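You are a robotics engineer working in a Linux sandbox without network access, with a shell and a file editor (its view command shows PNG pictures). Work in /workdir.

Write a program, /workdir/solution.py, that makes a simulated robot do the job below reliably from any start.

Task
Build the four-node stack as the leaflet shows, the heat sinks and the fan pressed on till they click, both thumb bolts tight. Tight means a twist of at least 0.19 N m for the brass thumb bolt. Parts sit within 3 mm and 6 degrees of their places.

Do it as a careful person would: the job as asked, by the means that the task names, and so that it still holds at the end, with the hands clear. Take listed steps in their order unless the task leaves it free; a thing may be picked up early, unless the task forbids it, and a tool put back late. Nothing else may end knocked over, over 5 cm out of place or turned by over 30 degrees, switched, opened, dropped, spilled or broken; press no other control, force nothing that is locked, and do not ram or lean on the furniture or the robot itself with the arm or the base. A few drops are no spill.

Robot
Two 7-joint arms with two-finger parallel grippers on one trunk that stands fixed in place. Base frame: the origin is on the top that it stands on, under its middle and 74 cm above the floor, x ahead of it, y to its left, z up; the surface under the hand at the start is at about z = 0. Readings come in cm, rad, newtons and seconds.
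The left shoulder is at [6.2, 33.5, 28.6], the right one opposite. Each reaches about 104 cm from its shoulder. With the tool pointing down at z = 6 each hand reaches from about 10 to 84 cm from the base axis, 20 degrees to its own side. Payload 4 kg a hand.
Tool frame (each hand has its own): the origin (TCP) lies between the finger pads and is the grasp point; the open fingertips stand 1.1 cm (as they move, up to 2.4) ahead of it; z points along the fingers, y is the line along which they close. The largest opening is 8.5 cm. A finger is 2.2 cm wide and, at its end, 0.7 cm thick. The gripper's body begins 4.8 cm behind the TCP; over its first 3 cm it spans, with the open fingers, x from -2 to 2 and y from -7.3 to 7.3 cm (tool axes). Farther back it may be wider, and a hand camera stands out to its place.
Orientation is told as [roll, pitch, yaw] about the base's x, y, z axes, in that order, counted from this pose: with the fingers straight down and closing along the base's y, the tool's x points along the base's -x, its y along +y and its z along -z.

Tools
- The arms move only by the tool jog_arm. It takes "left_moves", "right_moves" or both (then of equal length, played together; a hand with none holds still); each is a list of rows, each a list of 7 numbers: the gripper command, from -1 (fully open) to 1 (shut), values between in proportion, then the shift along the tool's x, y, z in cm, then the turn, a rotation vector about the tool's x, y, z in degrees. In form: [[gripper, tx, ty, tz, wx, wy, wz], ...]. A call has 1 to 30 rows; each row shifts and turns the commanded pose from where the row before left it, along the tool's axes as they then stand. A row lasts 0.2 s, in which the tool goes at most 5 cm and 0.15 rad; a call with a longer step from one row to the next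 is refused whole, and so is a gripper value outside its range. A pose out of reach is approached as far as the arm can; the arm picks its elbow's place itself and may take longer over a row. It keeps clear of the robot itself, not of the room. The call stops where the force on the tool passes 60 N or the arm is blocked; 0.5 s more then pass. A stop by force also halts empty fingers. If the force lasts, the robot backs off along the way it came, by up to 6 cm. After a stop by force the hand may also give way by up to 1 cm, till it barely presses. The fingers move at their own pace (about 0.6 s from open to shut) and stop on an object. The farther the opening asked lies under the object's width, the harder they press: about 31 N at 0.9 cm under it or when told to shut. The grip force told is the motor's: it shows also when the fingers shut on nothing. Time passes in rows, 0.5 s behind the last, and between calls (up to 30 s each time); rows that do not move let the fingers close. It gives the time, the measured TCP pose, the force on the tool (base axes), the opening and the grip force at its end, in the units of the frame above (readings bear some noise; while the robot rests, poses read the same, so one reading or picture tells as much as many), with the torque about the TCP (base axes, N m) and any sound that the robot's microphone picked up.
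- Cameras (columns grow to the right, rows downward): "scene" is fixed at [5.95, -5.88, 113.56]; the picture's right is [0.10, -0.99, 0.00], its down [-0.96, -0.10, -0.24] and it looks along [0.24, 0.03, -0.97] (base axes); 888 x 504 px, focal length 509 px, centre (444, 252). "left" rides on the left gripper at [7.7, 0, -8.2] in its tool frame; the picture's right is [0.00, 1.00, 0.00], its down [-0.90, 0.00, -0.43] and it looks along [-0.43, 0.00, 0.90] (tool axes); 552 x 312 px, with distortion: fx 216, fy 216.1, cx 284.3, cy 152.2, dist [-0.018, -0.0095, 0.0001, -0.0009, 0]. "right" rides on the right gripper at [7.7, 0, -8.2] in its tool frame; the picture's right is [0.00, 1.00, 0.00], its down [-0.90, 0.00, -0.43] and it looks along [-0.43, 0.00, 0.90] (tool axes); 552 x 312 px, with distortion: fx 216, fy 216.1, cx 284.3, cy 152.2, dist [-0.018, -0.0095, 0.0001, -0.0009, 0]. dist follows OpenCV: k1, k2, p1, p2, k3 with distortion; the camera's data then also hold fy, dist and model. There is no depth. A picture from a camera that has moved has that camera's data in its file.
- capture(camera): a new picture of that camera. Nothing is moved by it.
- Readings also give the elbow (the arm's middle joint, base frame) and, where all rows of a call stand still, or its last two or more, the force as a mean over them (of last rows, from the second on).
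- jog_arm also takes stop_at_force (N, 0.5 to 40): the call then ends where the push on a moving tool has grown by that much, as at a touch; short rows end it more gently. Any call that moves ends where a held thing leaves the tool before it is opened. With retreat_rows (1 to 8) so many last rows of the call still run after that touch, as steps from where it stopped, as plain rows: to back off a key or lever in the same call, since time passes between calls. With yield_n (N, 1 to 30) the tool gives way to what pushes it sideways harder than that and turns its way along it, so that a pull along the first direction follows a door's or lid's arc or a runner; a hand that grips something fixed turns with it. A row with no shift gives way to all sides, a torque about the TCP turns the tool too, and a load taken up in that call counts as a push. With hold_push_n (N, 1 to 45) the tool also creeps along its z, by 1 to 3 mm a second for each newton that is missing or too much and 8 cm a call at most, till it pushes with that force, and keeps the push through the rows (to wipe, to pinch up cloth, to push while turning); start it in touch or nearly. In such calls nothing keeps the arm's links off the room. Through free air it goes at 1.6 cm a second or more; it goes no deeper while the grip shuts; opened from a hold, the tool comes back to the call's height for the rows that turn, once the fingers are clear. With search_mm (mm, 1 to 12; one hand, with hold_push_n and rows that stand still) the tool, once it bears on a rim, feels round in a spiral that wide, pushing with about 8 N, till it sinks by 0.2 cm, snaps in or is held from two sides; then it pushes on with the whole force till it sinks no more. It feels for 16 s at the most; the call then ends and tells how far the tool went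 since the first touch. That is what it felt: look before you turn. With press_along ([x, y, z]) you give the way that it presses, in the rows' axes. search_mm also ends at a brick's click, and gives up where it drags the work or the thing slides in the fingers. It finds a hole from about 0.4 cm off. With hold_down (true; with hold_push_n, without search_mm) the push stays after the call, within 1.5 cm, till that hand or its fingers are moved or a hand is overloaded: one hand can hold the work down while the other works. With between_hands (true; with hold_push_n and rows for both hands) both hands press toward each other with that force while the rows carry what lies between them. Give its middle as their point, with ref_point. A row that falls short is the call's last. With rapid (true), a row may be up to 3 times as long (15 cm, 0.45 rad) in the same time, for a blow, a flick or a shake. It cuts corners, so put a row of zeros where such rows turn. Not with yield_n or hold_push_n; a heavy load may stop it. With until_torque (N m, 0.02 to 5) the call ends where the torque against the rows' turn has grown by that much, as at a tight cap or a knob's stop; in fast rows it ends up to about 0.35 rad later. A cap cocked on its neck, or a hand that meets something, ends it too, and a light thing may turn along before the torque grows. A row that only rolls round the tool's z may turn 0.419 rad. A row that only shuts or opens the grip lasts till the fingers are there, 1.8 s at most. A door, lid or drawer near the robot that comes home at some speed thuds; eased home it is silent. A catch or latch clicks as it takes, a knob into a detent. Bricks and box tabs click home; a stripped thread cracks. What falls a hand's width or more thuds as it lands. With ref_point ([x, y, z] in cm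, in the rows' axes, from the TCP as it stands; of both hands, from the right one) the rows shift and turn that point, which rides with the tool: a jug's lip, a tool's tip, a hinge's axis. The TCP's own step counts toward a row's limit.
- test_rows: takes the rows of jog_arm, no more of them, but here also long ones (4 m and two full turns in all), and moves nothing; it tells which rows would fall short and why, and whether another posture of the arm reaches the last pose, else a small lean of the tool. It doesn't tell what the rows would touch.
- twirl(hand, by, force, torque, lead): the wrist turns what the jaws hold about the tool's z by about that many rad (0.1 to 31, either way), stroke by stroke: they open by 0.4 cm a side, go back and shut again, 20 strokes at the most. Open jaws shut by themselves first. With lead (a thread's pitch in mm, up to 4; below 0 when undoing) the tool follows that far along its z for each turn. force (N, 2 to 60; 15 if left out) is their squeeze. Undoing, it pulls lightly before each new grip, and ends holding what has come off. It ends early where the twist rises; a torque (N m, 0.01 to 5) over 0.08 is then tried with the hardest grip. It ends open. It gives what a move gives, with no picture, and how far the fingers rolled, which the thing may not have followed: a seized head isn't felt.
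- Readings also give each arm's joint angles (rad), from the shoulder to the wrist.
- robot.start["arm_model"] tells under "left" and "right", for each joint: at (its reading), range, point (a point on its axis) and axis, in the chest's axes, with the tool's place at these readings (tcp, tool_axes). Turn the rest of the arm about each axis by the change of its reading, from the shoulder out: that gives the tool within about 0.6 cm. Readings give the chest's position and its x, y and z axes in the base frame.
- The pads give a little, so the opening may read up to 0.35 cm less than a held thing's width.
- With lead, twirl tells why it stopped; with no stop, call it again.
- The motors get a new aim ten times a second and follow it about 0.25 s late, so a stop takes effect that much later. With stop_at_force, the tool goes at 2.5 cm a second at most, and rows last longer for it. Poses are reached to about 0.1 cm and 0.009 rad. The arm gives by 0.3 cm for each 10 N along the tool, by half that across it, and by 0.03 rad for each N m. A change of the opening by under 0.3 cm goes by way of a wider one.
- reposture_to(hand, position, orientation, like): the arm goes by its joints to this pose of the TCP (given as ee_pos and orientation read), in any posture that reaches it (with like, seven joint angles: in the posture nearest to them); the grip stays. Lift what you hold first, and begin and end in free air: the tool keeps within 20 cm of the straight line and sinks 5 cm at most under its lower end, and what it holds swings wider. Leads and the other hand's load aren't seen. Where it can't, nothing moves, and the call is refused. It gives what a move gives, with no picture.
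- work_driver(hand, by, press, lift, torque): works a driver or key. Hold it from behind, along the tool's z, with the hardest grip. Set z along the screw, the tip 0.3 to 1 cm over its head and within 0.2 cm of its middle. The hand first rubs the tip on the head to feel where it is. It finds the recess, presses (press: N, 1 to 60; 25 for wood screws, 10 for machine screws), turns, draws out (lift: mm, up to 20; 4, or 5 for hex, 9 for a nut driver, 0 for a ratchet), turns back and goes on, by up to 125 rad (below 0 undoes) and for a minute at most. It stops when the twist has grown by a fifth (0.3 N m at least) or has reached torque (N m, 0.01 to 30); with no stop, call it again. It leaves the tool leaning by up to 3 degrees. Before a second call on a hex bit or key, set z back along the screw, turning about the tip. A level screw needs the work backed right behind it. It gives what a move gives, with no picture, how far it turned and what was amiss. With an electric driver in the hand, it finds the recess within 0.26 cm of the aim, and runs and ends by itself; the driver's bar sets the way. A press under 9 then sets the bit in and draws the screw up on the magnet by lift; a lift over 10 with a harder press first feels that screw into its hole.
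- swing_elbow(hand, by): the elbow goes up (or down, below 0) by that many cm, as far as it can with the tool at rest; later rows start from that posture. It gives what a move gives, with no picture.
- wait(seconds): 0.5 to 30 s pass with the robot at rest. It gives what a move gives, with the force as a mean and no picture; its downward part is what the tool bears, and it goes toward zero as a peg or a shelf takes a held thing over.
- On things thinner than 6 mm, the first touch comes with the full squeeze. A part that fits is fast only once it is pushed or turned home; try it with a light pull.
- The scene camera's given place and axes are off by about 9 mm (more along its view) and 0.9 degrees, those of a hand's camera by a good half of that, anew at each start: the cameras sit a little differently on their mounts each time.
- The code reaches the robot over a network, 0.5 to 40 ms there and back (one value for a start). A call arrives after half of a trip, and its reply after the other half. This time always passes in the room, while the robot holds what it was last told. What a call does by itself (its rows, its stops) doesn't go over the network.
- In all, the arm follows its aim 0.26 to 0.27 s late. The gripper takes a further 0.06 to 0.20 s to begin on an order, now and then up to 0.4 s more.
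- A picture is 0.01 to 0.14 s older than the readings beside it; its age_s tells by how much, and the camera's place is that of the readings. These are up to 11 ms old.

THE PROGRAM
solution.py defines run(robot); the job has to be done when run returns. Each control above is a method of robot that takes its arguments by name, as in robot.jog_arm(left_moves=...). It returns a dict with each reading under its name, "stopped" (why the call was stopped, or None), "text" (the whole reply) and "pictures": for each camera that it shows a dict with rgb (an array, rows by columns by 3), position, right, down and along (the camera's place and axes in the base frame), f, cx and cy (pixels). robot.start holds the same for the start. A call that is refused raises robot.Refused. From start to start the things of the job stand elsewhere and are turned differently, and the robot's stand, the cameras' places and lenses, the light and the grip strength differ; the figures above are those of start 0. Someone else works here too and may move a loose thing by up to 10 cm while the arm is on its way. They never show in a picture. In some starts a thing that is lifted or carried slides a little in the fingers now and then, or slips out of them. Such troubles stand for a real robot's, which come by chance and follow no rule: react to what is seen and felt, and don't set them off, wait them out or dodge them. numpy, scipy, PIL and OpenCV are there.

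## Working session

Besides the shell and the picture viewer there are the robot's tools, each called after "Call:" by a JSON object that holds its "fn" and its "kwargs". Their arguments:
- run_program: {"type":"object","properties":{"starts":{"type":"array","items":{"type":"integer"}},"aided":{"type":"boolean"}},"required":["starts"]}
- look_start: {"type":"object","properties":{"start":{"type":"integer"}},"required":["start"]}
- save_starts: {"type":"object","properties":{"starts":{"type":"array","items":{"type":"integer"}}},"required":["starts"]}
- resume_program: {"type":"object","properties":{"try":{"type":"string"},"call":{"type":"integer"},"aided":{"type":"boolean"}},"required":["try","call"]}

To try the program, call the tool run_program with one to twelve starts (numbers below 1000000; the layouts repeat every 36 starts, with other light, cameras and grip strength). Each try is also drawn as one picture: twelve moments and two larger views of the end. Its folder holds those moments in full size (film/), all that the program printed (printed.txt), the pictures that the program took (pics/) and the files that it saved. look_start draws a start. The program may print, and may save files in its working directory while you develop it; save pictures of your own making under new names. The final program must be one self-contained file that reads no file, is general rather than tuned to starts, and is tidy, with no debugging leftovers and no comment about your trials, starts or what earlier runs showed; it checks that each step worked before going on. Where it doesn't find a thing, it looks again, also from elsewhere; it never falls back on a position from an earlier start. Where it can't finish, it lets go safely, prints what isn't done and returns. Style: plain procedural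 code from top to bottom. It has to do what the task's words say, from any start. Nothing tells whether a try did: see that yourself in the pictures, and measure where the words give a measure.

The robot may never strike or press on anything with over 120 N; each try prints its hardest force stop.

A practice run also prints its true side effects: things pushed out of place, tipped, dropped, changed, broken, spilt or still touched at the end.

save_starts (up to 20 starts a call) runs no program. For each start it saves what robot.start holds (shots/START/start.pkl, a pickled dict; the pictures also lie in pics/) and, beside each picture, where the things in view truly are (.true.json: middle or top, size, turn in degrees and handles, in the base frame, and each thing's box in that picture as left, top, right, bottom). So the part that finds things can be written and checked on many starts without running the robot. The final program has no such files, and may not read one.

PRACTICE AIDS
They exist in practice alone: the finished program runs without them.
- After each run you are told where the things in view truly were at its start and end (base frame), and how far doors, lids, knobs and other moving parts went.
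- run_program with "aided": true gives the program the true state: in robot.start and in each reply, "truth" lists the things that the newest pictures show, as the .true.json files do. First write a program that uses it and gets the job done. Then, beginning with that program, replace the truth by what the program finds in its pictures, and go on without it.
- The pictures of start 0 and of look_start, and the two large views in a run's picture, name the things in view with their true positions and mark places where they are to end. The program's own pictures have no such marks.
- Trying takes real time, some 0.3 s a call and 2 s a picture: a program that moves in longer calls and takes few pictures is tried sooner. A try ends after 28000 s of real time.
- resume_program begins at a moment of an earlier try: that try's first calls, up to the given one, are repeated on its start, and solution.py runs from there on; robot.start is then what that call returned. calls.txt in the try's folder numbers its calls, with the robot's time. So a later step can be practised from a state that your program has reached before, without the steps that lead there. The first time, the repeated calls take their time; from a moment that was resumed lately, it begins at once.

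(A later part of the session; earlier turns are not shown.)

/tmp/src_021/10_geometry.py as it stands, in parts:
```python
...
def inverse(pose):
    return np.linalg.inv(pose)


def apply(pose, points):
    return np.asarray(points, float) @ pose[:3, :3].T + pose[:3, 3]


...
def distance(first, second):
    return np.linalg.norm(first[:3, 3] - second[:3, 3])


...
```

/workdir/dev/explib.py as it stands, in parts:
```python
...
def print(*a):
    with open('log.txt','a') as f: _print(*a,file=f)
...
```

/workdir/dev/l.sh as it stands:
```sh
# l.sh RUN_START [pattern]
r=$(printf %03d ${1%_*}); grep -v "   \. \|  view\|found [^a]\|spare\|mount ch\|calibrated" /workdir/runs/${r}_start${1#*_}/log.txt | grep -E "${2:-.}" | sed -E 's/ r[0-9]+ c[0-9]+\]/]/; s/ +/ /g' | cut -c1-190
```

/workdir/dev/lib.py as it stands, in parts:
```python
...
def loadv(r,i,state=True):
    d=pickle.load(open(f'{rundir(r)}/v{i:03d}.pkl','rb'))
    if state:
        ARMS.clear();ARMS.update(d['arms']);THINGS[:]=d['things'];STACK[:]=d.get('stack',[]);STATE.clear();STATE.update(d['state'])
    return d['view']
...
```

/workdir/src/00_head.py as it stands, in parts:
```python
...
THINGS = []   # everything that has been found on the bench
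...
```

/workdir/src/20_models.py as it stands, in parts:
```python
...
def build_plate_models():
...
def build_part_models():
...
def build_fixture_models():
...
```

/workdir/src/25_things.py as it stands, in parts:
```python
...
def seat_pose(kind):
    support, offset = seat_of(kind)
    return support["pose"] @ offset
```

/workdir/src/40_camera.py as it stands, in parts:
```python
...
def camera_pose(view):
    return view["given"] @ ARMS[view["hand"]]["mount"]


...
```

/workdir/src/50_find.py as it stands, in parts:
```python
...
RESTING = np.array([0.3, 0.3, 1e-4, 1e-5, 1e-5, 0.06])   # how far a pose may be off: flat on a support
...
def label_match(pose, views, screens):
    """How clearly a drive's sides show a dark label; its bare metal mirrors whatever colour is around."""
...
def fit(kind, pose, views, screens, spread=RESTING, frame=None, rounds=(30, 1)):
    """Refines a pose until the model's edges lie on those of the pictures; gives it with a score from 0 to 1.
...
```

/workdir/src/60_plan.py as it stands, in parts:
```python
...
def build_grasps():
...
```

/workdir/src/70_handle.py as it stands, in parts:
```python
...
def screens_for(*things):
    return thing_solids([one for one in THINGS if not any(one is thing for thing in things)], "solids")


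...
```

```bash
cd /workdir && cat src/70_handle.py && cat src/25_things.py
```

```text
# ---------------------------------------------------------------- picking and placing

SEAT_DEPTHS = {"drive": 0.9, "heat sink": 0.24, "fan": 0.8}
CLICKING = ("heat sink", "fan")


def screens_for(*things):
    return thing_solids([one for one in THINGS if not any(one is thing for thing in things)], "solids")


def let_go(hand):
    """Opens the fingers a little and draws them up and away."""
    arm = ARMS[hand]
    arm["load"]["pose"] = tool_pose(hand) @ arm["load"]["in hand"]
    arm["load"]["tumbled"] |= load_lost(hand)
    set_opening(hand, max(arm["load"]["width"], reading(hand, "opening")) + RELEASE_GAP)
    arm["load"] = None
    move_line(hand, lifted(arm["aim"], USUAL_RISE), 1.0, stop_at_force=15)


def approach(plan):
    """Brings the fingers down beside a thing, after a last look that it is still there; tells if they got there."""
    thing, hand, kind = plan["thing"], plan["hand"], plan["thing"]["kind"]
    set_opening(hand, plan["opening"])
    if not travel(hand, plan["posture"]):
        return False
    above = ARMS[hand]["aim"]
    pose, score = fit(kind, thing["pose"], [take_view(hand)], screens_for(thing), RESTING / 3, rounds=(6, 1))
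    if kind == "bolt" and pose[2, 2] > 0.9:
        pose = shift(*(pose - thing["pose"])[:3, 3]) @ thing["pose"]
    LOG("last look", kind, round(score, 2), step_between(thing["pose"], pose) * [10, 10, 10, 57, 57, 57])  #DEV
    if score < 0.08 or not same_pose(kind, pose, thing["pose"], 0.3, 6):
        if not alike(MISSES, plan["tool"], 4, 180).any():
            return False
        pose = thing["pose"]
    tool, thing["pose"] = pose @ inverse(thing["pose"]) @ plan["tool"], pose
    move_line(hand, tool, 0.5, stop_at_force=6)
    if distance(tool_pose(hand), tool) < 0.35:
        return True
    move_line(hand, above, 1.0)
    return False


def push(plan):
    """Shoves a thing along the bench; tells whether the fingers went all the way."""
    thing, hand = plan["thing"], plan["hand"]
    if not approach(plan):
        return False
    thing["shoved"] = unit(plan["stroke"])
    done = move_line(hand, shift(*plan["stroke"]) @ ARMS[hand]["aim"], 0.4,
                     stop_at_force=25 if thing["kind"] == "base" else 6)
    move_line(hand, shift(*-0.6 * thing["shoved"]) @ ARMS[hand]["aim"], 0.5)
    move_line(hand, lifted(ARMS[hand]["aim"], USUAL_RISE), 1.0, stop_at_force=15)
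    return done


def pick_up(plan):
    """Grasps a thing and lifts it; tells whether the hand then holds it."""
    thing, hand, width = plan["thing"], plan["hand"], plan["grasp"]["width"]
    arm, rise = ARMS[hand], rise_of(thing["kind"], thing["pose"])
    if not approach(plan):
        return False
    tool, tip = arm["aim"], shift(0, 0, 2)
    above = lifted(tool, rise, plan["slant"])
    offset = step_between(tool_pose(hand) @ tip, thing["pose"] @ plan["grasp"]["pose"] @ tip) * [1, 0, 1, 0, 1, 0]
    thing["in hand"] = tip @ nudge(offset) @ inverse(plan["grasp"]["pose"] @ tip)
    thing["width"], arm["load"] = width, thing
    least = width - 0.4 if plan["job"] == "seat" else 0.7
    if least < set_opening(hand, 0) < plan["opening"] - 0.5:
        move_line(hand, above, 0.5, stop_at_force=15)
        if load_lost(hand) or distance(tool_pose(hand), tool) > rise - 1:
            return not load_lost(hand)
        move_line(hand, tool, 0.5, stop_at_force=6)
    set_opening(hand, plan["opening"])
    arm["load"] = None
    move_line(hand, above, 1.0)
    return False


def check_load(hand, view):
    """Measures how the load sits in the fingers, where it may have slid down and turned."""
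    load = ARMS[hand]["load"]
    kind, pads = load["kind"], view["tool"] @ shift(0, 0, 1.8)
    tight, wide = np.array([0.06, 0.04, 0.03, 0.005, 0.01, 0.01]), np.array([0.2, 0.04, 0.15, 0.01, 0.08, 0.01])
    if kind in ("heat sink", "drive", "bolt"):
        wide = tight * [1, 1, 4, 1, 1, 1]
    pose, score = fit(kind, load["pose"], [view], thing_solids([]), tight, pads, (6, 1))
    lower = [fit(kind, shift(0, 0, -drop) @ load["pose"], [view], thing_solids([]), wide, pads, (30, 10, 1))
             for drop in (0.1, 0.35, 0.6, 0.85)]
    slid, slid_score = max(lower, key=lambda entry: entry[1])
    LOG("in hand", round(score, 2), step_between(pads, pose @ inverse(load["pose"]) @ pads) * [10, 10, 10, 57, 57, 57], round(slid_score, 2), step_between(pads, slid @ inverse(load["pose"]) @ pads) * [10, 10, 10, 57, 57, 57], "SLID" * int(slid_score > 1.25 * score))  #DEV
    load["pose"] = slid if slid_score > 1.25 * score else pose
    load["in hand"] = inverse(view["tool"]) @ load["pose"]


def check_plate(view):
    """The pose of the stack's top plate in a picture; None if its place is in plain sight and it is not there."""
    plate, screens = top_plate(), screens_for(top_plate())
    pose, score = fit(plate["kind"], plate["pose"], [view], screens, RESTING / 3, rounds=(10, 1))
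    LOG("support", plate["kind"], round(score, 2), round(exposure(plate["kind"], plate["pose"], view, screens), 2), step_between(plate["pose"], pose) * [10, 10, 10, 57, 57, 57])  #DEV
    if score < 0.1:
        return None if exposure(plate["kind"], plate["pose"], view, screens) > 0.3 else plate["pose"]
    if plate is STACK[0] or not same_pose(plate["kind"], pose, plate["pose"], 0.25, 2):
        shift_thing(plate, pose)
    return pose


def measured_seat(kind, plate_pose, view):
    """Where the next part goes. Plates are set halfway toward the stack's axis, to keep the bolt holes in line."""
    support, offset = seat_of(kind)
    pose = plate_pose @ inverse(top_plate()["pose"]) @ support["pose"]
    if kind in (*DECKS, "roof"):
        pose = support["pose"] @ nudge(step_between(support["pose"], pose) / 2)
    if kind == "heat sink":
        pose = fit("board", pose, [view], screens_for(support), RESTING / 4, rounds=(6, 1))[0]
    return pose @ offset


def set_down(hand, tool, start, force):
    """Lowers the load from `start` cm above a tool pose until it bears; tells how much too high it stays."""
    if move_line(hand, lifted(tool, start), 1.0, stop_at_force=6):
        move_line(hand, lifted(tool, -0.5), 0.15, stop_at_force=force)
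    LOG("down", (tool_pose(hand) - tool)[:3, 3] * 10)  #DEV
    return tool_pose(hand)[2, 3] - tool[2, 3]


def spiral(tool, number, stretch):
    """One of the level shifts of a tool that cover a growing oval, long in the way that a load can slide."""
    x, y = 0.06 * np.sqrt(number) * np.array([stretch * np.cos(2.4 * number), np.sin(2.4 * number)])
    return shift(*x * np.cross(tool[:3, 1], [0, 0, 1]) + y * tool[:3, 1] * [1, 1, 0]) @ tool


def insert(hand, goal):
    """Feels the load into its seat, trying all around the measured place; tells whether it went in."""
    load = ARMS[hand]["load"]
    tool, depth = goal @ inverse(load["in hand"]), SEAT_DEPTHS.get(load["kind"], 0.6)
    heights, STATE["clicked"] = [depth], False
    for number in range(11):
        heights.append(set_down(hand, spiral(tool, number, 1.3), max(heights) + 0.4, 4))
        sunk = heights[-1] < max(0.3 * depth, max(heights[1:]) - 0.85 * depth)
        if load["kind"] in CLICKING:
            if sunk and not STATE["clicked"]:
                move_line(hand, lifted(ARMS[hand]["aim"], -1), 0.1, stop_at_force=14)
            sunk = STATE["clicked"]
        if load_lost(hand) or heights[-1] > depth + 1:
            break
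        if sunk:
            return not move_line(hand, lifted(ARMS[hand]["aim"], -0.6), 0.1, stop_at_force=4)
        move_line(hand, lifted(ARMS[hand]["aim"], max(heights) + 0.3 - heights[-1]), 1.0)
    return False


def insert_bolt(hand, goal):
    """Feeds a bolt down its hole, feeling around wherever its tip meets a rim; tells whether it went to the bottom."""
    tool, height, number = goal @ inverse(ARMS[hand]["load"]["in hand"]), rise_of("bolt", goal) - 1.6, 0
    while number < 30 and not load_lost(hand):
        reached = set_down(hand, spiral(tool, number, 2.0), height + 0.4, 2.5)
        if reached < 0.3:
            return not load_lost(hand)
        if reached < height - 2.2:
            tool, height, number = spiral(tool, number, 2.0), reached, 0
        number += 1
        move_line(hand, lifted(ARMS[hand]["aim"], max(height - reached, 0) + 0.3), 1.0)
    return False


def sits_well(hand, thing, goal):
    """Whether the part that the hand has just let go of is seen in its seat, if need be from more sides."""
    views = [take_view(hand)]
    for more, spread in ((0, RESTING / 3), (2, LOOSE / 3)):
        views += look_around(middle(thing["kind"], goal), more)
        pose, score = fit(thing["kind"], goal, views, screens_for(thing), spread, rounds=(10, 1))
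        LOG("after", thing["kind"], round(score, 2), step_between(goal, pose) * [10, 10, 10, 57, 57, 57])  #DEV
        if score > (0.1 if more else 0.17) and same_pose(thing["kind"], pose, goal, 0.25, 4):
            return True
    return False


def seat_load(plan):
    """Carries the load to the stack, sets it in its seat and lets go; tells whether it sits there."""
    thing, hand, kind = plan["thing"], plan["hand"], plan["thing"]["kind"]
    for _ in range(2):
        if load_lost(hand) or not travel(hand, plan["arrival"]):
            return False
        view = take_view(hand)
        plate_pose = None if load_lost(hand) else check_plate(view)
        if plate_pose is None:
            return False
        check_load(hand, view)
        goal = measured_seat(kind, plate_pose, view)
        if insert_bolt(hand, goal) if kind == "bolt" else insert(hand, goal):
            let_go(hand)
            return kind in CLICKING or sits_well(hand, thing, goal)
        move_line(hand, lifted(ARMS[hand]["aim"], view["tool"][2, 3] - tool_pose(hand)[2, 3]), 0.5, stop_at_force=15)
    return False


def set_aside(hand, goals=()):
    """Puts the load down at one of the goals or else on any free spot; failing that, on what is right below it."""
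    load = ARMS[hand]["load"]
    for places in [goals] + [free_places(load, ways) for ways in attitudes(load["kind"])]:
        if load_lost(hand) or not len(places):
            continue
        tools, rise = places @ inverse(load["in hand"]), rise_of(load["kind"], places[0])
        costs, joints = grasp_costs(hand, tools, (load["width"], load["width"] + RELEASE_GAP), rise, standing())
        best = np.argmin(costs + 0.3 * abs(joints - reading(hand, "joint angles")).max(axis=1))
        if np.isfinite(costs[best]) and travel(hand, joints[best]):
            if rise > USUAL_RISE:
                insert_bolt(hand, places[best])
            else:
                set_down(hand, tools[best], 1.5, 3)
            break
    else:
        if not load_lost(hand):
            move_line(hand, shift(0, 0, 2.5 - tool_pose(hand)[2, 3]) @ ARMS[hand]["aim"], 0.5, stop_at_force=3)
    let_go(hand)


def carry_out(plan):
    """Pushes, moves or seats a thing as planned, and leaves the hand empty; tells whether that worked."""
    hand = plan["hand"]
    if plan["job"] == "push":
        return push(plan)
    worked = pick_up(plan) and (plan["job"] == "detour" or seat_load(plan))
    if ARMS[hand]["load"]:
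        seat_missed = not worked and not load_lost(hand)
        set_aside(hand, [plan["goal"]] * (plan["job"] == "detour"))
        if seat_missed:
            find_stack()
    return worked


def attempt(plan):
    """Carries out a plan and, unless the thing is then seated, finds out where it has got to."""
    thing, kind, place = plan["thing"], plan["thing"]["kind"], plan["thing"]["pose"]
    thing["sure"] = carry_out(plan)
    if not thing["sure"]:
        LOG("MISS")  #DEV
        MISSES.append(plan["tool"])
        thing["misses"] = thing.get("misses", 0) + 1
    if thing["sure"] and plan["job"] == "seat":
        thing.update(seated=True, pose=seat_pose(kind))
    elif not find_again(thing):
        search_bench(kind)
    if kind == "board" and place[2, 3] > 0.3 and distance(place, thing["pose"]) > 5:
        look_under(place)


def install(kind):
    """Puts the next part of a kind on the stack; tells whether it is there."""
    surveys, STATE["clicked"] = 0, False
    for number in range(1, 25):
        plan = cheapest(next_plans(kind))
        if "thing" in plan: LOG("PLAN", kind, plan["job"] if plan["thing"]["sure"] else "look", plan["thing"]["kind"] * (plan["thing"]["kind"] != kind), plan["hand"], round(plan["cost"], 1), DESC(plan["thing"]["pose"]), "to " + DESC(plan["goal"]) if plan["job"] != "seat" else "", "SLANT" * bool(plan.get("slant")), "tool", DESC(inverse(plan["thing"]["pose"]) @ plan["tool"]), round(plan["opening"], 1), plan.get("stroke", ""))  #DEV
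        if (plan["cost"] >= NO_WAY and surveys < 3) or number % 10 == 0:
            surveys += 1
            LOG("NOTE survey for", kind, plan["cost"])  #DEV
            search_bench(kind)
        elif "thing" not in plan:
            break
        elif plan["thing"]["sure"]:
            attempt(plan)
        else:
            find_again(plan["thing"])
        for thing in of_kind(kind):
            if same_pose(kind, thing["pose"], seat_pose(kind), 0.25, 4) and (STATE["clicked"] or kind not in CLICKING):
                thing.update(seated=True, pose=seat_pose(kind))
                STACK.append(thing)
                return True
    return False


# ---------------------------------------------------------------- where the things are and where they go

def middle(kind, pose):
    return apply(pose, MODELS[kind]["hull"][-1, :3])


def twins(kind, pose):
    """All poses in which a thing looks the same as in this one."""
    return [pose @ turn(2, yaw) for yaw in range(0, 360, MODELS[kind]["period"])]


def same_pose(kind, first, second, apart, degrees):
    near = np.linalg.norm(middle(kind, first) - middle(kind, second)) < apart
    return near and alike(twins(kind, first), second, np.inf, degrees).any()


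def overlaps(kind, pose, solids, depth):
    return clearance(placed(MODELS[kind]["solids"], pose), solids, 0.0)[0] < -depth


def laid(kind, rotation):
    """The pose in which a turned thing just touches the bench, with its middle over the origin."""
    solids = placed(MODELS[kind]["hull" if kind == "bolt" else "solids"], rotation)[0]
    return shift(*-middle(kind, rotation)[:2], (extents(solids)[:, 2] - solids[:, 2]).max()) @ rotation


def heights_of(kind, pose):
    """How high the lowest and the highest point of a thing lie."""
    hull = placed(MODELS[kind]["hull"], pose)[0]
    return (hull[:, 2] - extents(hull)[:, 2]).min(), (hull[:, 2] + extents(hull)[:, 2]).max()


def thing_solids(things, shape="hull"):
    return np.vstack([np.zeros((0, 16))] + [placed(MODELS[t["kind"]][shape], t["pose"])[0] for t in things])


def of_kind(kind):
    return [thing for thing in THINGS if thing["kind"] == kind]


def standing(*apart):
    """The things that no hand holds, apart from those named."""
    apart += tuple(arm["load"] for arm in ARMS.values())
    return [thing for thing in THINGS if not any(thing is one for one in apart)]


def top_plate():
    return next(thing for thing in STACK[::-1] if thing["kind"] in (*DECKS, "base", "roof"))


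def seat_of(kind):
    """The seated part on which the next part of a kind goes, and its pose on that part."""
    deck = next((thing for thing in STACK[::-1] if thing["kind"] in DECKS), STACK[0])
    latest = {thing["kind"]: thing for thing in STACK}
    if kind == "board":
        return deck, shift(0, -1.7, 0.8)
    if kind == "drive":
        return deck, shift(0, 3.9, 0.3)
    if kind == "heat sink":
        return latest["board"], shift(-1.2, 0, 0.34)
    if kind == "fan":
        return latest["roof"], shift(0, 0, 0.3)
    if kind == "bolt":
        first_taken = "bolt" in latest and step_between(latest["roof"]["pose"], latest["bolt"]["pose"])[0] < 0
        return latest["roof"], shift(*BOLT_HOLES[int(first_taken)], 1.0 - ROD_LENGTH + THREAD_LENGTH)
    return deck, shift(0, 0, BASE_HEIGHT if deck is STACK[0] else DECK_HEIGHT)


def seat_pose(kind):
    support, offset = seat_of(kind)
    return support["pose"] @ offset
```

```bash
cd /workdir && cat src/20_models.py && cat src/40_camera.py && cat src/00_head.py
```

```text
# ---------------------------------------------------------------- what the things look like

# Per paint: hue and its tolerance in degrees, least and most saturation.
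HUES = {"blue": (220, 25, 0.25, 1.2), "green": (125, 45, 0.2, 1.2), "yellow": (48, 11, 0.38, 1.2),
        "red": (3, 14, 0.5, 1.2), "pink": (350, 18, 0.2, 0.62), "wood": (34, 11, 0.3, 0.8),
        "brass": (40, 13, 0.58, 1.2)}
PAINTS = (*HUES, "black", "white", "grey", "print", "metal", "label", "air")
DECKS = ("blue deck", "green deck", "yellow deck", "red deck")
ORDER = [kind for deck in DECKS for kind in (deck, "board", "drive", "heat sink")] + ["roof", "fan", "bolt", "bolt"]
SMALL_PARTS = ("heat sink", "drive")
BLOCKS = (*SMALL_PARTS, "fan")
BOLT_HOLES = ((-5.25, 4.45), (5.25, -4.45))
RACK_SLOTS = (-6, -2, 2, 6)
BASE_HEIGHT, DECK_HEIGHT, FIN_PITCH = 1.4, 2.8, 0.345
ROD_LENGTH, KNOB_BOTTOM, KNOB_TOP, KNOB_WIDTH = 12.8, 13.25, 14.5, 2.4
HOLDER_FLOOR, THREAD_LENGTH, THREAD_PITCH = 0.5, 0.5, 0.1


def block(x, y, length, width, bottom, top, paint="air"):
    return [[x - length / 2, y - width / 2, bottom, x + length / 2, y + width / 2, top, PAINTS.index(paint)]]


def carve(blocks):
    """The boxes that remain when each block of air is cut out of the blocks listed before it."""
    boxes = []
    for new in np.array(blocks, float):
        if PAINTS[int(new[6])] != "air":
            boxes.append(new)
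            continue
        whole, boxes = boxes, []
        for box in whole:
            if (np.minimum(box[3:6], new[3:6]) - np.maximum(box[:3], new[:3]) < 1e-6).any():
                boxes.append(box)
                continue
            for side in range(6):
                if (new[side] - box[side]) * (1 if side < 3 else -1) > 1e-6:
                    boxes.append(box.copy())
                    boxes[-1][(side + 3) % 6] = box[side] = new[side]
    return np.array(boxes)


def paint_at(boxes, points):
    """The paint of the last box that holds each point; -1 outside of all."""
    inside = ((points[:, None] > boxes[:, :3]) & (points[:, None] < boxes[:, 3:6])).all(axis=2)
    return np.where(inside.any(axis=1), boxes[::-1, 6][inside[:, ::-1].argmax(axis=1)], -1)


def spaced(low, high, spacing):
    count = max(round((high - low) / spacing), 1)
    return low + (np.arange(count) + 0.49) * (high - low) / count


def box_edges(boxes, spacing):
    """Points and directions on the outer edges of the boxes and on the borders between their paints."""
    edges = []
    for box in boxes:
        for along, a, b in ((0, 1, 2), (1, 2, 0), (2, 0, 1)):
            places = spaced(box[along], box[along + 3], spacing)
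            for side_a, side_b in ((a, b), (a + 3, b), (a, b + 3), (a + 3, b + 3)):
                points = np.zeros((len(places), 7))
                points[:, along], points[:, a], points[:, b], points[:, 3 + along] = places, box[side_a], box[side_b], 1
                around = np.array([paint_at(boxes, points[:, :3] + 0.02 * (i * np.eye(3)[a] + j * np.eye(3)[b]))
                                   for i in (-1, 1) for j in (-1, 1)])
                filled = (around >= 0).sum(axis=0)
                mixed = ((around >= 0) & (around != around.max(axis=0))).any(axis=0)
                edges.append(points[((filled == 1) | (mixed & (filled < 4))) & (box[along + 3] - box[along] > 0.45)])
    return np.vstack(edges)


def box_faces(boxes, spacing):
    """Points just outside the faces of the boxes, each with its paint."""
    faces = []
    for box in boxes[boxes[:, 6] <= PAINTS.index("print")]:
        for side in range(6):
            lines = [spaced(box[k], box[k + 3], spacing) for k in range(3)]
            lines[side % 3] = [box[side] + (0.02 if side > 2 else -0.02)]
            points = np.array(np.meshgrid(*lines, box[6])).reshape(4, -1).T
            if np.delete(box[3:6] - box[:3], side % 3).min() > 0.35:
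                faces.append(points[paint_at(boxes, points[:, :3]) < 0])
    return np.vstack(faces)


def ring(x, y, z, radius):
    angles = spaced(0, 2 * np.pi, min(0.3 / radius, 0.8))
    return np.array([[x + radius * np.cos(a), y + radius * np.sin(a), z, -np.sin(a), np.cos(a), 0, 0] for a in angles])


def outline(radius, bottom, top):
    """The two sides of an upright cylinder, which depend on where it is seen from."""
    return np.array([[0, 0, z, 0, 0, 1, side] for z in spaced(bottom, top, 0.35) for side in (-radius, radius)])


def add_model(kind, blocks, period, curves=(), square=True):
    """Registers a kind of thing; it looks the same every `period` degrees about its upright axis."""
    boxes = carve(blocks)
    bounds = np.r_[boxes[:, :3].min(axis=0), boxes[:, 3:6].max(axis=0)]
    spacing = 0.12 * np.sqrt((bounds[3:5] - bounds[:2]).max())
    edges = list(curves) + [box_edges(boxes, spacing)] * square
    MODELS[kind] = {"solids": solids_of(boxes), "hull": solids_of([bounds]), "period": period,
                    "edges": RANDOM.permutation(np.vstack(edges)),
                    "faces": RANDOM.permutation(box_faces(boxes, 2 * spacing))}


def corner_posts(height, paint):
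    posts = [block(side * x, y, 1.5, 1.5, 0.3, height, paint) for x, y in BOLT_HOLES for side in (-1, 1)]
    return sum(posts + [block(x, y, 0.9, 0.9, 0.3, height) for x, y in BOLT_HOLES], [])


def corner_pins(height, paint):
    top = height + 0.6
    return block(-5.25, -4.45, 0.8, 0.8, height, top, paint) + block(5.25, 4.45, 0.5, 0.5, height, top, paint)


def add_stripe(kind, half, y, z, paint):
    """Adds a line of a paint across a model's top, such as its lettering."""
    stripe = [[x, y, z + 0.02, PAINTS.index(paint)] for x in np.linspace(-half, half, 12)]
    MODELS[kind]["faces"] = np.vstack([stripe, MODELS[kind]["faces"]])


def build_plate_models():
    blocks = block(0, 0, 14, 12.8, 0, BASE_HEIGHT, "grey") + corner_pins(BASE_HEIGHT, "grey")
    add_model("base", blocks, 360, [ring(x, y, BASE_HEIGHT, 0.33) for x, y in BOLT_HOLES])
    add_stripe("base", 1.6, -5.7, BASE_HEIGHT, "print")

    for kind in DECKS:
        paint = kind.split()[0]
        blocks = block(0, 0, 12, 10.4, 0, 0.3, paint)
        blocks += corner_posts(DECK_HEIGHT, paint) + corner_pins(DECK_HEIGHT, paint)
        blocks += block(0, 3.9, 7.8, 1.8, 0.3, 1.2, paint) + block(0, 3.9, 7.15, 1.25, 0.3, 1.2)
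        for x in (-2.4, -0.8, 0.8):
            blocks += block(x, -1.7, 0.8, 3.2, 0, 0.3)
        add_model(kind, blocks, 360)

    blocks = block(0, 0, 12, 10.4, 0, 0.3, "white") + corner_posts(1.0, "white")
    blocks += block(0, 0, 5.68, 5.68, 0.3, 1.1, "white") + block(0, 0, 5.15, 5.15, 0.3, 1.1)
    add_model("roof", blocks + block(0, 0, 4.2, 4.2, 0, 0.3), 360)
    add_stripe("roof", 1.6, -4.25, 0.3, "print")


def build_part_models():
    blocks = block(0, 0, 8.5, 5.6, 0, 0.16, "green") + block(-0.95, 2.4, 4.9, 0.5, 0.16, 0.4, "label")
    blocks += block(-1.2, 0, 3.34, 2.74, 0.16, 0.58, "label") + block(-1.2, 0, 2.92, 2.32, 0.16, 0.58)
    for x, y, length, width, top in ((-1.2, 0, 2.4, 1.8, 0.34), (3.4, -1.82, 1.9, 1.46, 1.66),
                                     (3.4, -0.03, 1.9, 1.45, 1.66), (3.4, 1.86, 1.9, 1.58, 1.51),
                                     (-2.8, -2.45, 0.78, 0.63, 0.42), (-1.2, -2.45, 0.78, 0.63, 0.42)):
        blocks += block(x, y, length, width, 0.16, top, "metal")
    add_model("board", blocks, 360, [ring(x, y, 0.16, 0.17) for x in (-3.85, 1.95) for y in (-2.4, 2.4)])

    add_model("drive", block(0, 0, 7, 1.1, 0, 2.2, "metal") + block(0, 0, 4.4, 1.1, 0.6, 1.62, "black"), 180)
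    add_stripe("drive", 3.2, 0, 2.2, "grey")

    add_model("heat sink", block(0, 0, 2.8, 2.2, 0, 1.3, "black"), 180)
    fins = MODELS["heat sink"]["edges"]
    fins[:, :2] *= 1 - fins[:, 2:3] * [0.015, 0.045]

    add_model("fan", block(0, 0, 5, 5, 0, 2, "black"), 90, [ring(0, 0, 2, 0.97)])
    label = np.linalg.norm(MODELS["fan"]["faces"][:, :3] - [0, 0, 2], axis=1) < 0.95
    MODELS["fan"]["faces"][label, 3] = PAINTS.index("white")

    blocks = block(0, 0, 0.36, 0.36, 0, KNOB_BOTTOM, "metal") + block(0, 0, 1.68, 1.68, KNOB_BOTTOM, KNOB_TOP, "brass")
    add_model("bolt", blocks, 30, [ring(0, 0, KNOB_TOP, 1.22), ring(0, 0, KNOB_BOTTOM, 1.22),
                                   outline(1.22, KNOB_BOTTOM, KNOB_TOP), outline(0.27, 0, ROD_LENGTH)], square=False)
    blocks = block(0, 0, 0.6, 0.6, 0, KNOB_BOTTOM) + block(0, 0, KNOB_WIDTH, KNOB_WIDTH, KNOB_BOTTOM, KNOB_TOP)
    MODELS["bolt"]["hull"] = solids_of(blocks)


def build_fixture_models():
    ridges = [block(0, y, 16, 1.2, 0.6, 1.6, "pink") for y in (-8.8, -3.4, 3.4, 8.8)]
    add_model("mat", sum(ridges, block(0, 0, 16, 21.5, 0, 0.6, "pink")), 180)
    slots = [block(0, y, 7.25, 1.35, 0.5, 1.3) for y in RACK_SLOTS]
    add_model("rack", sum(slots, block(0, 0, 8.8, 15.6, 0, 1.3, "wood")), 180)
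    add_model("holder", block(0, 0, 9, 3.6, 0, 4.45, "grey"), 180)
    add_model("leaflet", block(0.1, 0, 0.2, 42, 0, 30, "print"), 360)
    add_model("clutter", block(0, 0, 3, 3, 0, 4, "grey"), 90)


# ---------------------------------------------------------------- pictures

def make_view(hand, picture):
    """A hand camera's picture with its geometry and the pixels that the robot does not cover."""
    given = pose_of(picture["position"], Rotation.from_matrix(
        np.array([picture["right"], picture["down"], picture["along"]]).T).as_matrix())
    offsets = ARMS[hand]["offsets"]
    offsets.append(step_between(given, tool_pose(hand)))
    return {"hand": hand, "rgb": np.array(picture["rgb"], np.uint8), "given": given,
            "tool": given @ nudge(np.mean(offsets, axis=0)), "opening": float(reading(hand, "opening")),
            "focal": np.array([picture["f"], picture.get("fy", picture["f"])]),
            "centre": np.array([picture["cx"], picture["cy"]]) - 0.5,
            "lens": np.array(picture.get("dist", np.zeros(5)), float), "robot": robot_solids(hand)}


def camera_pose(view):
    return view["given"] @ ARMS[view["hand"]]["mount"]


def to_pixels(view, local):
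    """Pixels of points given in the camera's frame; far outside the picture for those it can't see."""
    depth = np.maximum(local[..., 2], 1e-3)
    x, y = local[..., 0] / depth, local[..., 1] / depth
    k1, k2, p1, p2, k3 = view["lens"]
    square = np.minimum(x * x + y * y, 2.6)
    scale = 1 + square * (k1 + square * (k2 + square * k3)) + 2 * np.clip(p1 * y + p2 * x, -0.01, 0.01)
    return np.stack([x * scale + p2 * square, y * scale + p1 * square], axis=-1) * view["focal"] + view["centre"]


def project(view, points):
    return to_pixels(view, apply(inverse(camera_pose(view)), points))


def to_rays(view, pixels):
    """Directions of pixels in the camera's frame."""
    flat = ((np.reshape(pixels, (-1, 2)) - view["centre"]) / view["focal"]).reshape(-1, 1, 2)
    return unit(np.c_[cv2.undistortPoints(flat, np.eye(3), view["lens"])[:, 0], np.ones(len(flat))])


def sample(image, pixels, method=cv2.INTER_LINEAR):
    """The image's values at a table of pixels; zero outside of it."""
    return cv2.remap(image, np.clip(pixels, -9, 9999).astype(np.float32), None, method)


def open_pixels(view):
    """1 where the picture shows the bench and not the gripper, an arm or a leaflet."""
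    if "open" not in view:
        height, width = view["rgb"].shape[:2]
        grid = np.dstack(np.meshgrid(np.arange(1, width, 3), np.arange(1, height, 3)))
        camera = camera_pose(view)
        gripper = np.vstack([finger_solids(view["opening"], view["opening"]), gripper_solids(view["opening"])])
        robot = view["robot"].copy()
        robot[:, 15] = np.maximum(robot[:, 15] - 1.8, 0)
        solids = np.vstack([placed(gripper, view["tool"])[0], robot])
        rays = to_rays(view, grid) @ camera[:3, :3].T
        covered = np.isfinite(ray_depths(camera[:3, 3], rays, solids)).any(axis=1)
        for thing in THINGS:
            if "leaflet" in thing["kind"]:
                depth = ray_depths(camera[:3, 3], rays, thing_solids([thing])).min(axis=1)
                covered |= np.isfinite(depth) & (camera[2, 3] + np.minimum(depth, 999) * rays[:, 2] > 2.5)
        mask = cv2.resize((~covered).reshape(grid.shape[:2]).astype(np.uint8), (width, height),
                          interpolation=cv2.INTER_NEAREST)
        view["open"] = cv2.erode(mask, np.ones((5, 5)), borderType=cv2.BORDER_CONSTANT, borderValue=0)
    return view["open"]


def take_view(hand):
    """Lets the arm settle and takes a picture."""
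    call("wait", seconds=0.5)
    view, load = make_view(hand, STATE["robot"].capture(camera=hand)["pictures"][hand]), ARMS[hand]["load"]
    if load:
        load["pose"] = view["tool"] @ load["in hand"]
    return view


def look_at(hand, point, ranges, unlike=(), slant=0.35, facing=(0, 0, 1)):
    """Takes a picture of a point from one of the ranges, `slant` rad off a direction and unlike the views named."""
    camera = inverse(nudge(np.mean(ARMS[hand]["offsets"], axis=0)))
    poses, cost = [], []
    for rank, reach in enumerate(ranges):
        spot = apply(camera, unit(np.array([0, -0.2, 1])) * reach)
        for yaw in range(0, 360, 20):
            for pitch, roll in ((0, 0), (18, 0), (-15, 0), (0, 18), (0, -18), (35, 0), (-30, 0), (15, 32), (15, -32),
                                (50, 0), (-50, 0)):
                rotation = (turn(2, yaw) @ turn(1, pitch) @ turn(0, roll))[:3, :3] @ TOOL_DOWN
                poses.append(pose_of(point - rotation @ spot, rotation))
                cost.append(0.5 * rank + 0.01 * np.hypot(pitch, roll))
    poses = np.array(poses)
    joints, found = postures(hand, poses)
    joints, cameras, cost = joints[0, found], poses[found] @ camera, np.array(cost)[found]
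    sights = unit(cameras[:, :3, 3] - point)
    cost += 3 * abs(np.arccos(np.clip(sights @ facing, -1, 1)) - slant)
    cost += 0.6 * abs(joints - reading(hand, "joint angles")).max(axis=1)
    for view in unlike:
        earlier = camera_pose(view)
        cost += 8 * np.maximum(0.55 - np.linalg.norm(sights - unit(earlier[:3, 3] - point), axis=1), 0)
        cost += 1.2 * np.maximum(cameras[:, :3, 0] @ earlier[:3, 0], 0)
    screens = np.vstack([thing_solids(standing()), robot_solids(hand, False)])
    screens = screens[screens[:, 2] + extents(screens)[:, 2] > point[2] + 3]
    for corner in ([2, 0, 1], [-2, 0, 1], [0, 2, 1], [0, -2, 1]):
        cost += hidden(np.tile(point + corner, (len(cost), 1)), cameras[:, :3, 3], screens)
    order = np.argsort(cost)
    for first in range(0, len(order), 40):
        batch = joints[order[first:first + 40]]
        for goal in batch[travel_clearance(hand, batch, False) > 1.8][:2]:
            if travel(hand, goal):
                view, load = take_view(hand), ARMS[hand]["load"]
                view["robot"] = np.vstack([view["robot"], thing_solids([load] if load else [])])
                return view
            if load_lost(hand):
                return None
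    return None


def wall_foot(views, axis, lines, along):
    """Of lines across the bench, listed from the wall inward, the one where the wall's warm colour ends."""
    points = np.zeros((len(lines), len(along), 3))
    points[..., axis], points[..., 1 - axis] = lines[:, None], along
    falls, weights = np.zeros(len(lines) - 8), np.zeros(len(lines) - 8)
    for view in views:
        pixels = project(view, points)
        colour = sample(view["rgb"].astype(np.float32), pixels)
        warmth = (colour[..., 0] - colour[..., 2]) / (colour.sum(axis=2) + 20)
        seen = sample(open_pixels(view), pixels, cv2.INTER_NEAREST) > 0
        seen = seen[:-8] & seen[8:]
        falls += (np.clip(warmth[:-8] - warmth[8:], -0.12, 0.12) * seen).sum(axis=1)
        weights += seen.sum(axis=1)
    fall = np.convolve(falls / (weights + 0.2 * len(along)), np.hanning(11) / 5, "same")
    first = np.argmax(fall > 0.6 * fall.max())
    return lines[4 + first + np.argmax(fall[first:first + 10])]


def find_walls(views):
    """The bench stands in a corner: finds the wall to its right and the one behind it."""
    side = wall_foot(views, 1, np.arange(-115, ARMS["right"]["points"][0, 1] - 5, 0.25), np.arange(10, 65, 0.5))
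    STATE["side wall"] = side - 0.4   # the bench's colour ends a little short of the wall
    STATE["back wall"] = wall_foot(views, 0, np.arange(95, 60, -0.25), side + np.arange(1, 18, 0.25))


def survey(spots):
    """Pictures of the given spots of the bench, each from two sides, by the arm that stands better to it."""
    views = []
    for hand in HANDS[::-1]:
        mine = [np.array([x, y, 0.0]) for x, y, hands in spots if hand in hands]
        first = [look_at(hand, spot, (31, 37, 44)) for spot in mine]
        second = [look_at(hand, spot, (31, 37, 44), [view] if view else [])
                  for spot, view in zip(mine[::-1], first[::-1])]
        views += [view for view in first + second if view]
    return views


def bench_spots(scatter=0.0):
    """Spots that cover the work place, each moved at random by up to `scatter`, with the hand that looks at it."""
    spots = ((60, 12, "right"), (40, 14, "right"), (17, 16, "right"), (36, 38, "right"),
             (22, 48, "left"), (18, 68, "left"), (40, 66, "left"), (57, 74, "left"))
    return [(*[x, STATE["side wall"] + y] + RANDOM.uniform(-scatter, scatter, 2), hand) for x, y, hand in spots]
"""Builds the four-node stack: per deck a board, a drive and a heat sink, then roof, fan and bolts.

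Lengths are in cm and poses are 4 x 4 matrices in the base frame. A part's own frame has x to
its right, y to its back and its origin in the middle of its underside.
"""
from itertools import product

import cv2
import numpy as np
from scipy.optimize import least_squares
from scipy.sparse.csgraph import dijkstra
from scipy.spatial.transform import Rotation

HANDS = ("left", "right")
TOOL_DOWN = np.diag([-1.0, 1.0, -1.0])

STATE = {}    # the robot, its latest reply and where the walls are
ARMS = {}     # per hand: kinematics, commanded pose, opening, camera mount and load
MODELS = {}   # per kind of thing: its shape and what it looks like
THINGS = []   # everything that has been found on the bench
STACK = []    # the base and the parts seated on it so far
MISSES = []   # the tool poses of grasps and pushes that came to nothing
RANDOM = np.random.default_rng(0)
```

```bash
cd /workdir && cat dev/lib.py | head -120; ls dev; sh dev/l.sh 29_238 'after|found again|MISS|PLAN drive|candidate' | cut -c1-200
```

```text
import glob,pickle,json,sys,time,os
for _f in sorted(glob.glob('/workdir/src/*.py')): exec(compile(open(_f).read(),_f,'exec'))
np.set_printoptions(precision=2,suppress=True,linewidth=220)
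def LOG(*a): pass
class Fake: pass
def start_of(s):
    r=Fake();r.start=pickle.load(open(f'/workdir/shots/{s}/start.pkl','rb'));STATE.clear();THINGS.clear();STATE.update(robot=r,reply=r.start)
    for h in HANDS: learn_arm(h)
    return [make_view(h,r.start['pictures'][h]) for h in HANDS]
def truth(s):
    T={}
    for c in ['scene','left','right']:
        for t in json.load(open(f'/workdir/shots/{s%36}/pics/000_{c}.true.json'))['things']: T[(t['name'],tuple(t['centre']))]=t
    return list(T.values())
def rundir(r):
    a,_,b=str(r).partition('_'); return sorted(glob.glob(f'/workdir/runs/{int(a):03d}_start'+(b or '*')))[0]
def loadv(r,i,state=True):
    d=pickle.load(open(f'{rundir(r)}/v{i:03d}.pkl','rb'))
    if state:
        ARMS.clear();ARMS.update(d['arms']);THINGS[:]=d['things'];STACK[:]=d.get('stack',[]);STATE.clear();STATE.update(d['state'])
    return d['view']
def nviews(r): return len(glob.glob(rundir(r)+'/v*.pkl'))
def save(n,im): cv2.imwrite('/workdir/viz/'+n,im[...,::-1] if im.ndim==3 else im)
def tile(ims,n):
    ims=list(ims)
    while len(ims)%n: ims.append(ims[0]*0)
    return np.vstack([np.hstack(ims[i:i+n]) for i in range(0,len(ims),n)])
def survey_of(r,n=18):
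    f=f'/tmp/sv_{r}.pkl'
    if not os.path.exists(f):
        V=[loadv(r,i) for i in range(min(n,nviews(r)))]; THINGS.clear()
        for h in HANDS: ARMS[h]['mount']=np.eye(4); calibrate_by_features(h,V)
        find_walls(V); pickle.dump((V,ARMS,STATE),open(f,'wb'))
    V,a,s=pickle.load(open(f,'rb')); ARMS.clear();ARMS.update(a);STATE.clear();STATE.update(s);THINGS.clear(); return V
def mosaic(V,z,x0,x1,y0,y1,res=.1,p=6):
    X,Y=np.meshgrid(np.arange(x1,x0,-res),np.arange(y1,y0,-res),indexing='ij');P=np.dstack([X,Y,X*0+z]);acc=0;W=1e-12
    for v in V:
        px=project(v,P);w=(sample(open_pixels(v),px,cv2.INTER_NEAREST)*(30/np.linalg.norm(P-camera_pose(v)[:3,3],axis=2))**p)[...,None]
        acc=acc+w*sample(v['rgb'],px);W=W+w
    return (acc/W).astype(np.uint8)
def yaw_of(p): return np.degrees(np.arctan2(p[1,0],p[0,0]))
def desc(p): return f"[{p[0,3]:.2f} {p[1,3]:.2f} {p[2,3]:.2f}] yaw {yaw_of(p):.1f} tilt {np.degrees(np.arccos(np.clip(p[2,2],-1,1))):.1f}"
def overlay(v,things,z=2,crop=None):
    im=cv2.resize(v['rgb'],None,fx=z,fy=z,interpolation=cv2.INTER_CUBIC); S=thing_solids(things,'solids')
    for t in things:
        if 'edges' not in MODELS[t['kind']]: continue
        e=MODELS[t['kind']]['edges'];p=apply(t['pose'],e[:,:3]);p+=e[:,6:]*unit(np.cross(e[:,3:6]@t['pose'][:3,:3].T,p-camera_pose(v)[:3,3]))
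        for q in (project(v,p[in_sight(v,p,S)])+.5)*z-.5: cv2.circle(im,(int(q[0]*16),int(q[1]*16)),10 if z<3 else 16,(255,0,255) if 'red' not in t['kind'] and t['kind']!='mat' else (0,255,255),-1,cv2.LINE_AA,4)
    if crop is not None:
        c=project(v,np.array(crop[0],float))*z;r=crop[1]; im=cv2.warpAffine(im,np.float32([[1,0,int(r-c[0])],[0,1,int(r-c[1])]]),(2*r,2*r))
    return im
DESC=desc
NAMES={'stack base':'base','node board':'board','silver drive':'drive','white roof':'roof','black heat sink':'heat sink'}
def check(s):
    out=[]
    for t in truth(s):
        k=NAMES.get(t['name'],t['name']); c=[u for u in THINGS if u['kind']==k]
        if k not in MODELS: continue
        if not c: out.append(f'MISSING {k}');continue
        u=min(c,key=lambda u:np.linalg.norm(middle(k,u['pose'])-t['centre']));d=np.linalg.norm(middle(k,u['pose'])-t['centre']);per=MODELS[k]['period']
        dy=abs((yaw_of(u['pose'])-t['yaw']+per/2)%per-per/2);dt=abs(np.degrees(np.arccos(min(u['pose'][2,2],1)))-t['tilt'])
        if d>.25 or dy>(6 if k=='heat sink' else 2.5) or dt>3: out.append(f"BAD {k} {t['centre']} yaw {t['yaw']} tilt {t['tilt']}: d {d:.2f} dyaw {dy:.1f} dtilt {dt:.1f} sc {u['score']:.2f}")
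    return out
def world(r):
    V=survey_of(r);a,s,T=pickle.load(open(f'/workdir/dev/world_{r.split("_")[1]}.pkl','rb'));ARMS.update(a);THINGS[:]=T
    for v in V: v.pop('open',0)
    STATE['side wall']-=0.4*(STATE['side wall']%.25==0)
    return V
def strip(V,p,things=(),n=7,z=4,r=110):
    p=np.array(p,float);W=nearest_views(V,p,n);ims=[overlay(v,list(things),z,(p,r)) for v in W];return np.hstack(ims+[np.zeros((2*r,2*r,3),np.uint8)]*(n-len(ims)))
def by_calls(r,c):
    for i in range(nviews(r)):
        if pickle.load(open(f'{rundir(r)}/v{i:03d}.pkl','rb'))['calls']>=c: return loadv(r,i)
def vs(r,a,b):
    """views taken between two call numbers; state as of the last"""
    import re
    ids=[int(m[2]) for m in (re.match(r'\[(\d+) .*view (\d+)',l) for l in open(rundir(r)+'/log.txt')) if m and a<=int(m[1])<=b]
    return [loadv(r,i) for i in ids]
again.py
again2.py
all.sh
audit.py
ba.py
build.sh
c.sh
drop.py
drv.py
drv2.py
drv3.py
drvset.py
e1.py
e2.py
e3.py
e4.py
e5.py
e6.py
e7.py
e8.py
e9.py
explib.py
fake.py
final.sh
fitdims.py
geo.py
hard.py
kin.py
l.sh
lane.py
leaf.py
lib.py
m.sh
meas.py
par.sh
plan.py
redo.py
res.py
resume.py
shove.py
solution_024.py
stock.py
sub.py
summ.py
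summ2.py
surveys.txt
surveys_old.txt
trace.py
tumble.py
world_0.pkl
world_1.pkl
world_10.pkl
world_11.pkl
world_12.pkl
world_13.pkl
world_14.pkl
world_15.pkl
world_16.pkl
world_17.pkl
world_18.pkl
world_19.pkl
world_2.pkl
world_20.pkl
world_21.pkl
world_22.pkl
world_23.pkl
world_24.pkl
world_25.pkl
world_26.pkl
world_27.pkl
world_28.pkl
world_29.pkl
world_3.pkl
world_30.pkl
world_31.pkl
world_32.pkl
world_33.pkl
world_34.pkl
world_35.pkl
world_4.pkl
world_5.pkl
world_6.pkl
world_7.pkl
world_8.pkl
world_9.pkl
[72 129s] after blue deck 0.39 [ 0.28 -0.37 -0. -0. -0. -0.12]
[90 156s] after board 0.23 [-0.13 -0.33 -0. -0. -0. 0.13]
[90 156s] PLAN drive seat right 1.4 [46.18 -30.55 0.50] yaw -0.4 tilt 0.0 tool [0.00 0.00 3.53] yaw -0.0 tilt 180.0 1.9 
[111 195s] after drive 0.17 [ 0.61 0. -0. -0. 0. -0.27]
[148 270s] after green deck 0.42 [ 0.17 -0.15 0. -0. -0. 0.07]
[168 313s] after board 0.27 [-0.08 -0.09 0. -0. 0. 0.04]
[168 313s] PLAN drive seat right 1.3 [46.17 -34.58 0.50] yaw 0.1 tilt 0.0 tool [0.00 0.00 3.53] yaw -0.0 tilt 180.0 1.9 
[189 352s] after drive 0.2 [ 0.51 0.2 -0. 0. -0. 0.01]
[223 427s] after yellow deck 0.35 [ 0.04 -0.6 0. -0. 0. -0.12]
[242 468s] after board 0.29 [ 0.49 -0.22 0. -0. 0. 0.29]
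[242 468s] PLAN drive seat right 1.4 [58.97 -51.96 0.00] yaw 6.0 tilt 0.0 tool [0.23 0.00 3.68] yaw 0.0 tilt 170.0 1.9 
[278 522s] after drive 0.12 [ 0.19 0.74 -0. -0. -0. 0.01]
[284 528s] after drive 0.06 [ 0. 1.69 -0.04 1.08 -2.18 -0.52]
[284 528s] MISS
[293 538s] found again drive 13 0.18 [26.16 -13.46 -0.00] yaw -0.2 tilt 0.0 [ 26.16 -13.46 1.1 ]
[303 567s] found again drive 27 0.19 [32.54 -21.04 7.21] yaw -90.3 tilt 0.2 [ 32.54 -21.04 8.31]
[313 613s] found again drive 8 0.08 [26.04 -13.44 -0.00] yaw -0.1 tilt 0.0 [ 26.04 -13.44 1.1 ]
[364 707s] NOTE candidate drive 0.26 [32.68 -21.01 7.30] yaw -89.8 tilt 5.2
[373 752s] found again drive 13 0.24 [26.25 -13.47 -0.00] yaw 0.3 tilt 0.0 [ 26.25 -13.47 1.1 ]
[383 786s] found again drive 27 0.24 [32.57 -21.03 7.30] yaw -89.6 tilt 0.0 [ 32.57 -21.03 8.4 ]
[417 881s] found again heat sink 13 0.46 [35.15 0.52 -0.01] yaw 44.4 tilt 0.1 [35.15 0.52 0.64]
[455 971s] after red deck 0.5 [ 0.49 -0.75 -0. -0. 0. -0.16]
[474 1014s] after board 0.3 [ 0.65 0.27 -0. 0. 0. -0.13]
[474 1014s] PLAN drive seat right 4.6 [68.23 -46.84 -0.00] yaw 25.3 tilt 0.0 tool [-2.70 -0.00 3.74] yaw -0.0 tilt 148.0 1.9 
[497 1062s] after drive 0.2 [ 0.46 -1.38 -0. 0. -0. 0.55]
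[521 1108s] found again heat sink 13 0.46 [48.13 6.91 -0.00] yaw 19.5 tilt 0.0 [48.13 6.91 0.65]
[559 1185s] after roof 0.33 [ 0.8 0.02 -0. 0. -0. -0.04]
[595 1266s] after bolt 0.25 [-1.42 0.05 -0. 0. 0. -0. ]
[612 1302s] after bolt 0.32 [-0.88 -0.09 0. 0. 0. -0.01]
```

```bash
cd /workdir && ls; ls -d */029* 2>/dev/null | head -20; cat dev/l.sh; for r in 25 29; do for d in $(ls -d */0${r}_* 2>/dev/null); do echo -n "$d: "; done; done | head -c 1500
```

```text
dev
pics
runs
shots
solution.py
src
start0
viz
runs/029_start216
runs/029_start220
runs/029_start225
runs/029_start227
runs/029_start229
runs/029_start230
runs/029_start232
runs/029_start233
runs/029_start234
runs/029_start236
runs/029_start238
runs/029_start240
# l.sh RUN_START [pattern]
r=$(printf %03d ${1%_*}); grep -v "   \. \|  view\|found [^a]\|spare\|mount ch\|calibrated" /workdir/runs/${r}_start${1#*_}/log.txt | grep -E "${2:-.}" | sed -E 's/ r[0-9]+ c[0-9]+\]/]/; s/ +/ /g' | cut -c1-190
runs/025_start106: runs/025_start129: runs/025_start131: runs/025_start139: runs/025_start73: runs/025_start75: runs/025_start78: runs/025_start80: runs/025_start84: runs/025_start87: runs/025_start91: runs/025_start97: runs/029_start216: runs/029_start220: runs/029_start225: runs/029_start227: runs/029_start229: runs/029_start230: runs/029_start232: runs/029_start233: runs/029_start234: runs/029_start236: runs/029_start238: runs/029_start240: 
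```

```bash
cd /workdir && cat > dev/seatdrv.py <<'EOF'
exec(open('/workdir/dev/lib.py').read()); build_plate_models();build_part_models();build_fixture_models();build_grasps()
import re
for d in sorted(glob.glob('runs/029_start*')+glob.glob('runs/025_start*')):
    r=d[5:8]+'_'+d.split('start')[1]
    L=open(d+'/log.txt').read().splitlines(); last=None; out=[]
    for l in L:
        m=re.match(r'\[(\d+) .*view (\d+)',l)
        if m: last=int(m[2])
        if 'after drive' in l:
            v=loadv(r,last)
            goal=seat_pose('drive')
            th=min([t for t in THINGS if t['kind']=='drive'],key=lambda t:distance(t['pose'],goal))
            scr=screens_for(th)
            p,s=fit('drive',goal,[v],scr,RESTING/3,rounds=(10,1)); lm=label_match(p,[v],scr)
            e=apply(inverse(goal),camera_pose(v)[:3,3])
            out.append(f"{s/lm:.2f}*{lm:.2f}")
    print(r,*out)
EOF
python dev/seatdrv.py
```

```text
025_106 0.52*0.72 0.51*0.72 0.54*0.72
025_129 0.45*0.72 0.62*0.72 0.44*0.72 0.39*0.72
025_131 0.23*0.72 0.28*0.76 0.54*0.72 0.25*0.72 0.47*0.46 0.52*0.72
025_139 0.20*0.72 0.21*0.87 0.18*0.72 0.19*0.93 0.15*0.72 0.28*1.04 0.58*0.61
025_73 0.28*0.72 0.25*0.72 0.46*0.72 0.30*0.72
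025_75 0.19*0.72 0.18*0.80 0.53*0.72 0.10*0.72 0.20*1.01 0.42*0.72
025_78 0.54*0.72 0.24*0.72 0.12*0.72 0.32*0.72 0.57*0.72
025_80 0.31*0.72 0.18*0.72 0.20*1.07 0.29*0.72
025_84 0.29*0.72 0.33*0.72 0.50*0.72
025_87 0.32*0.72 0.29*0.72 0.55*0.72 0.59*0.72
025_91 0.42*0.72 0.34*0.72 0.54*0.72 0.53*0.72
025_97 0.54*0.72 0.16*0.72 0.27*0.88 0.44*0.72 0.50*0.72
029_216 0.57*0.72 0.57*0.72 0.56*0.72 0.55*0.72
029_220 0.18*0.72 0.22*0.91 0.50*0.72 0.54*0.51 0.45*0.72
029_225 0.60*0.72 0.38*0.72 0.27*0.72 0.30*0.72
029_227 0.63*0.72 0.51*0.72 0.44*0.72 0.50*0.72
029_229 0.56*0.72 0.40*0.72 0.41*0.72 0.52*0.72
029_230 0.23*0.72 0.31*0.72 0.26*0.72 0.59*0.72
029_232 0.59*0.72 0.43*0.72 0.41*0.72 0.51*0.72
029_233 0.62*0.72 0.58*0.72 0.49*0.72 0.57*0.72
029_234 0.27*0.72 0.21*0.72 0.28*0.69 0.21*0.55 0.37*0.72
029_236 0.26*0.72 0.31*0.72 0.28*0.72 0.34*0.72
029_238 0.23*0.72 0.29*0.72 0.23*0.72 0.15*0.48 0.35*0.72
029_240 0.52*0.72 0.52*0.72 0.50*0.72 0.50*0.72
```

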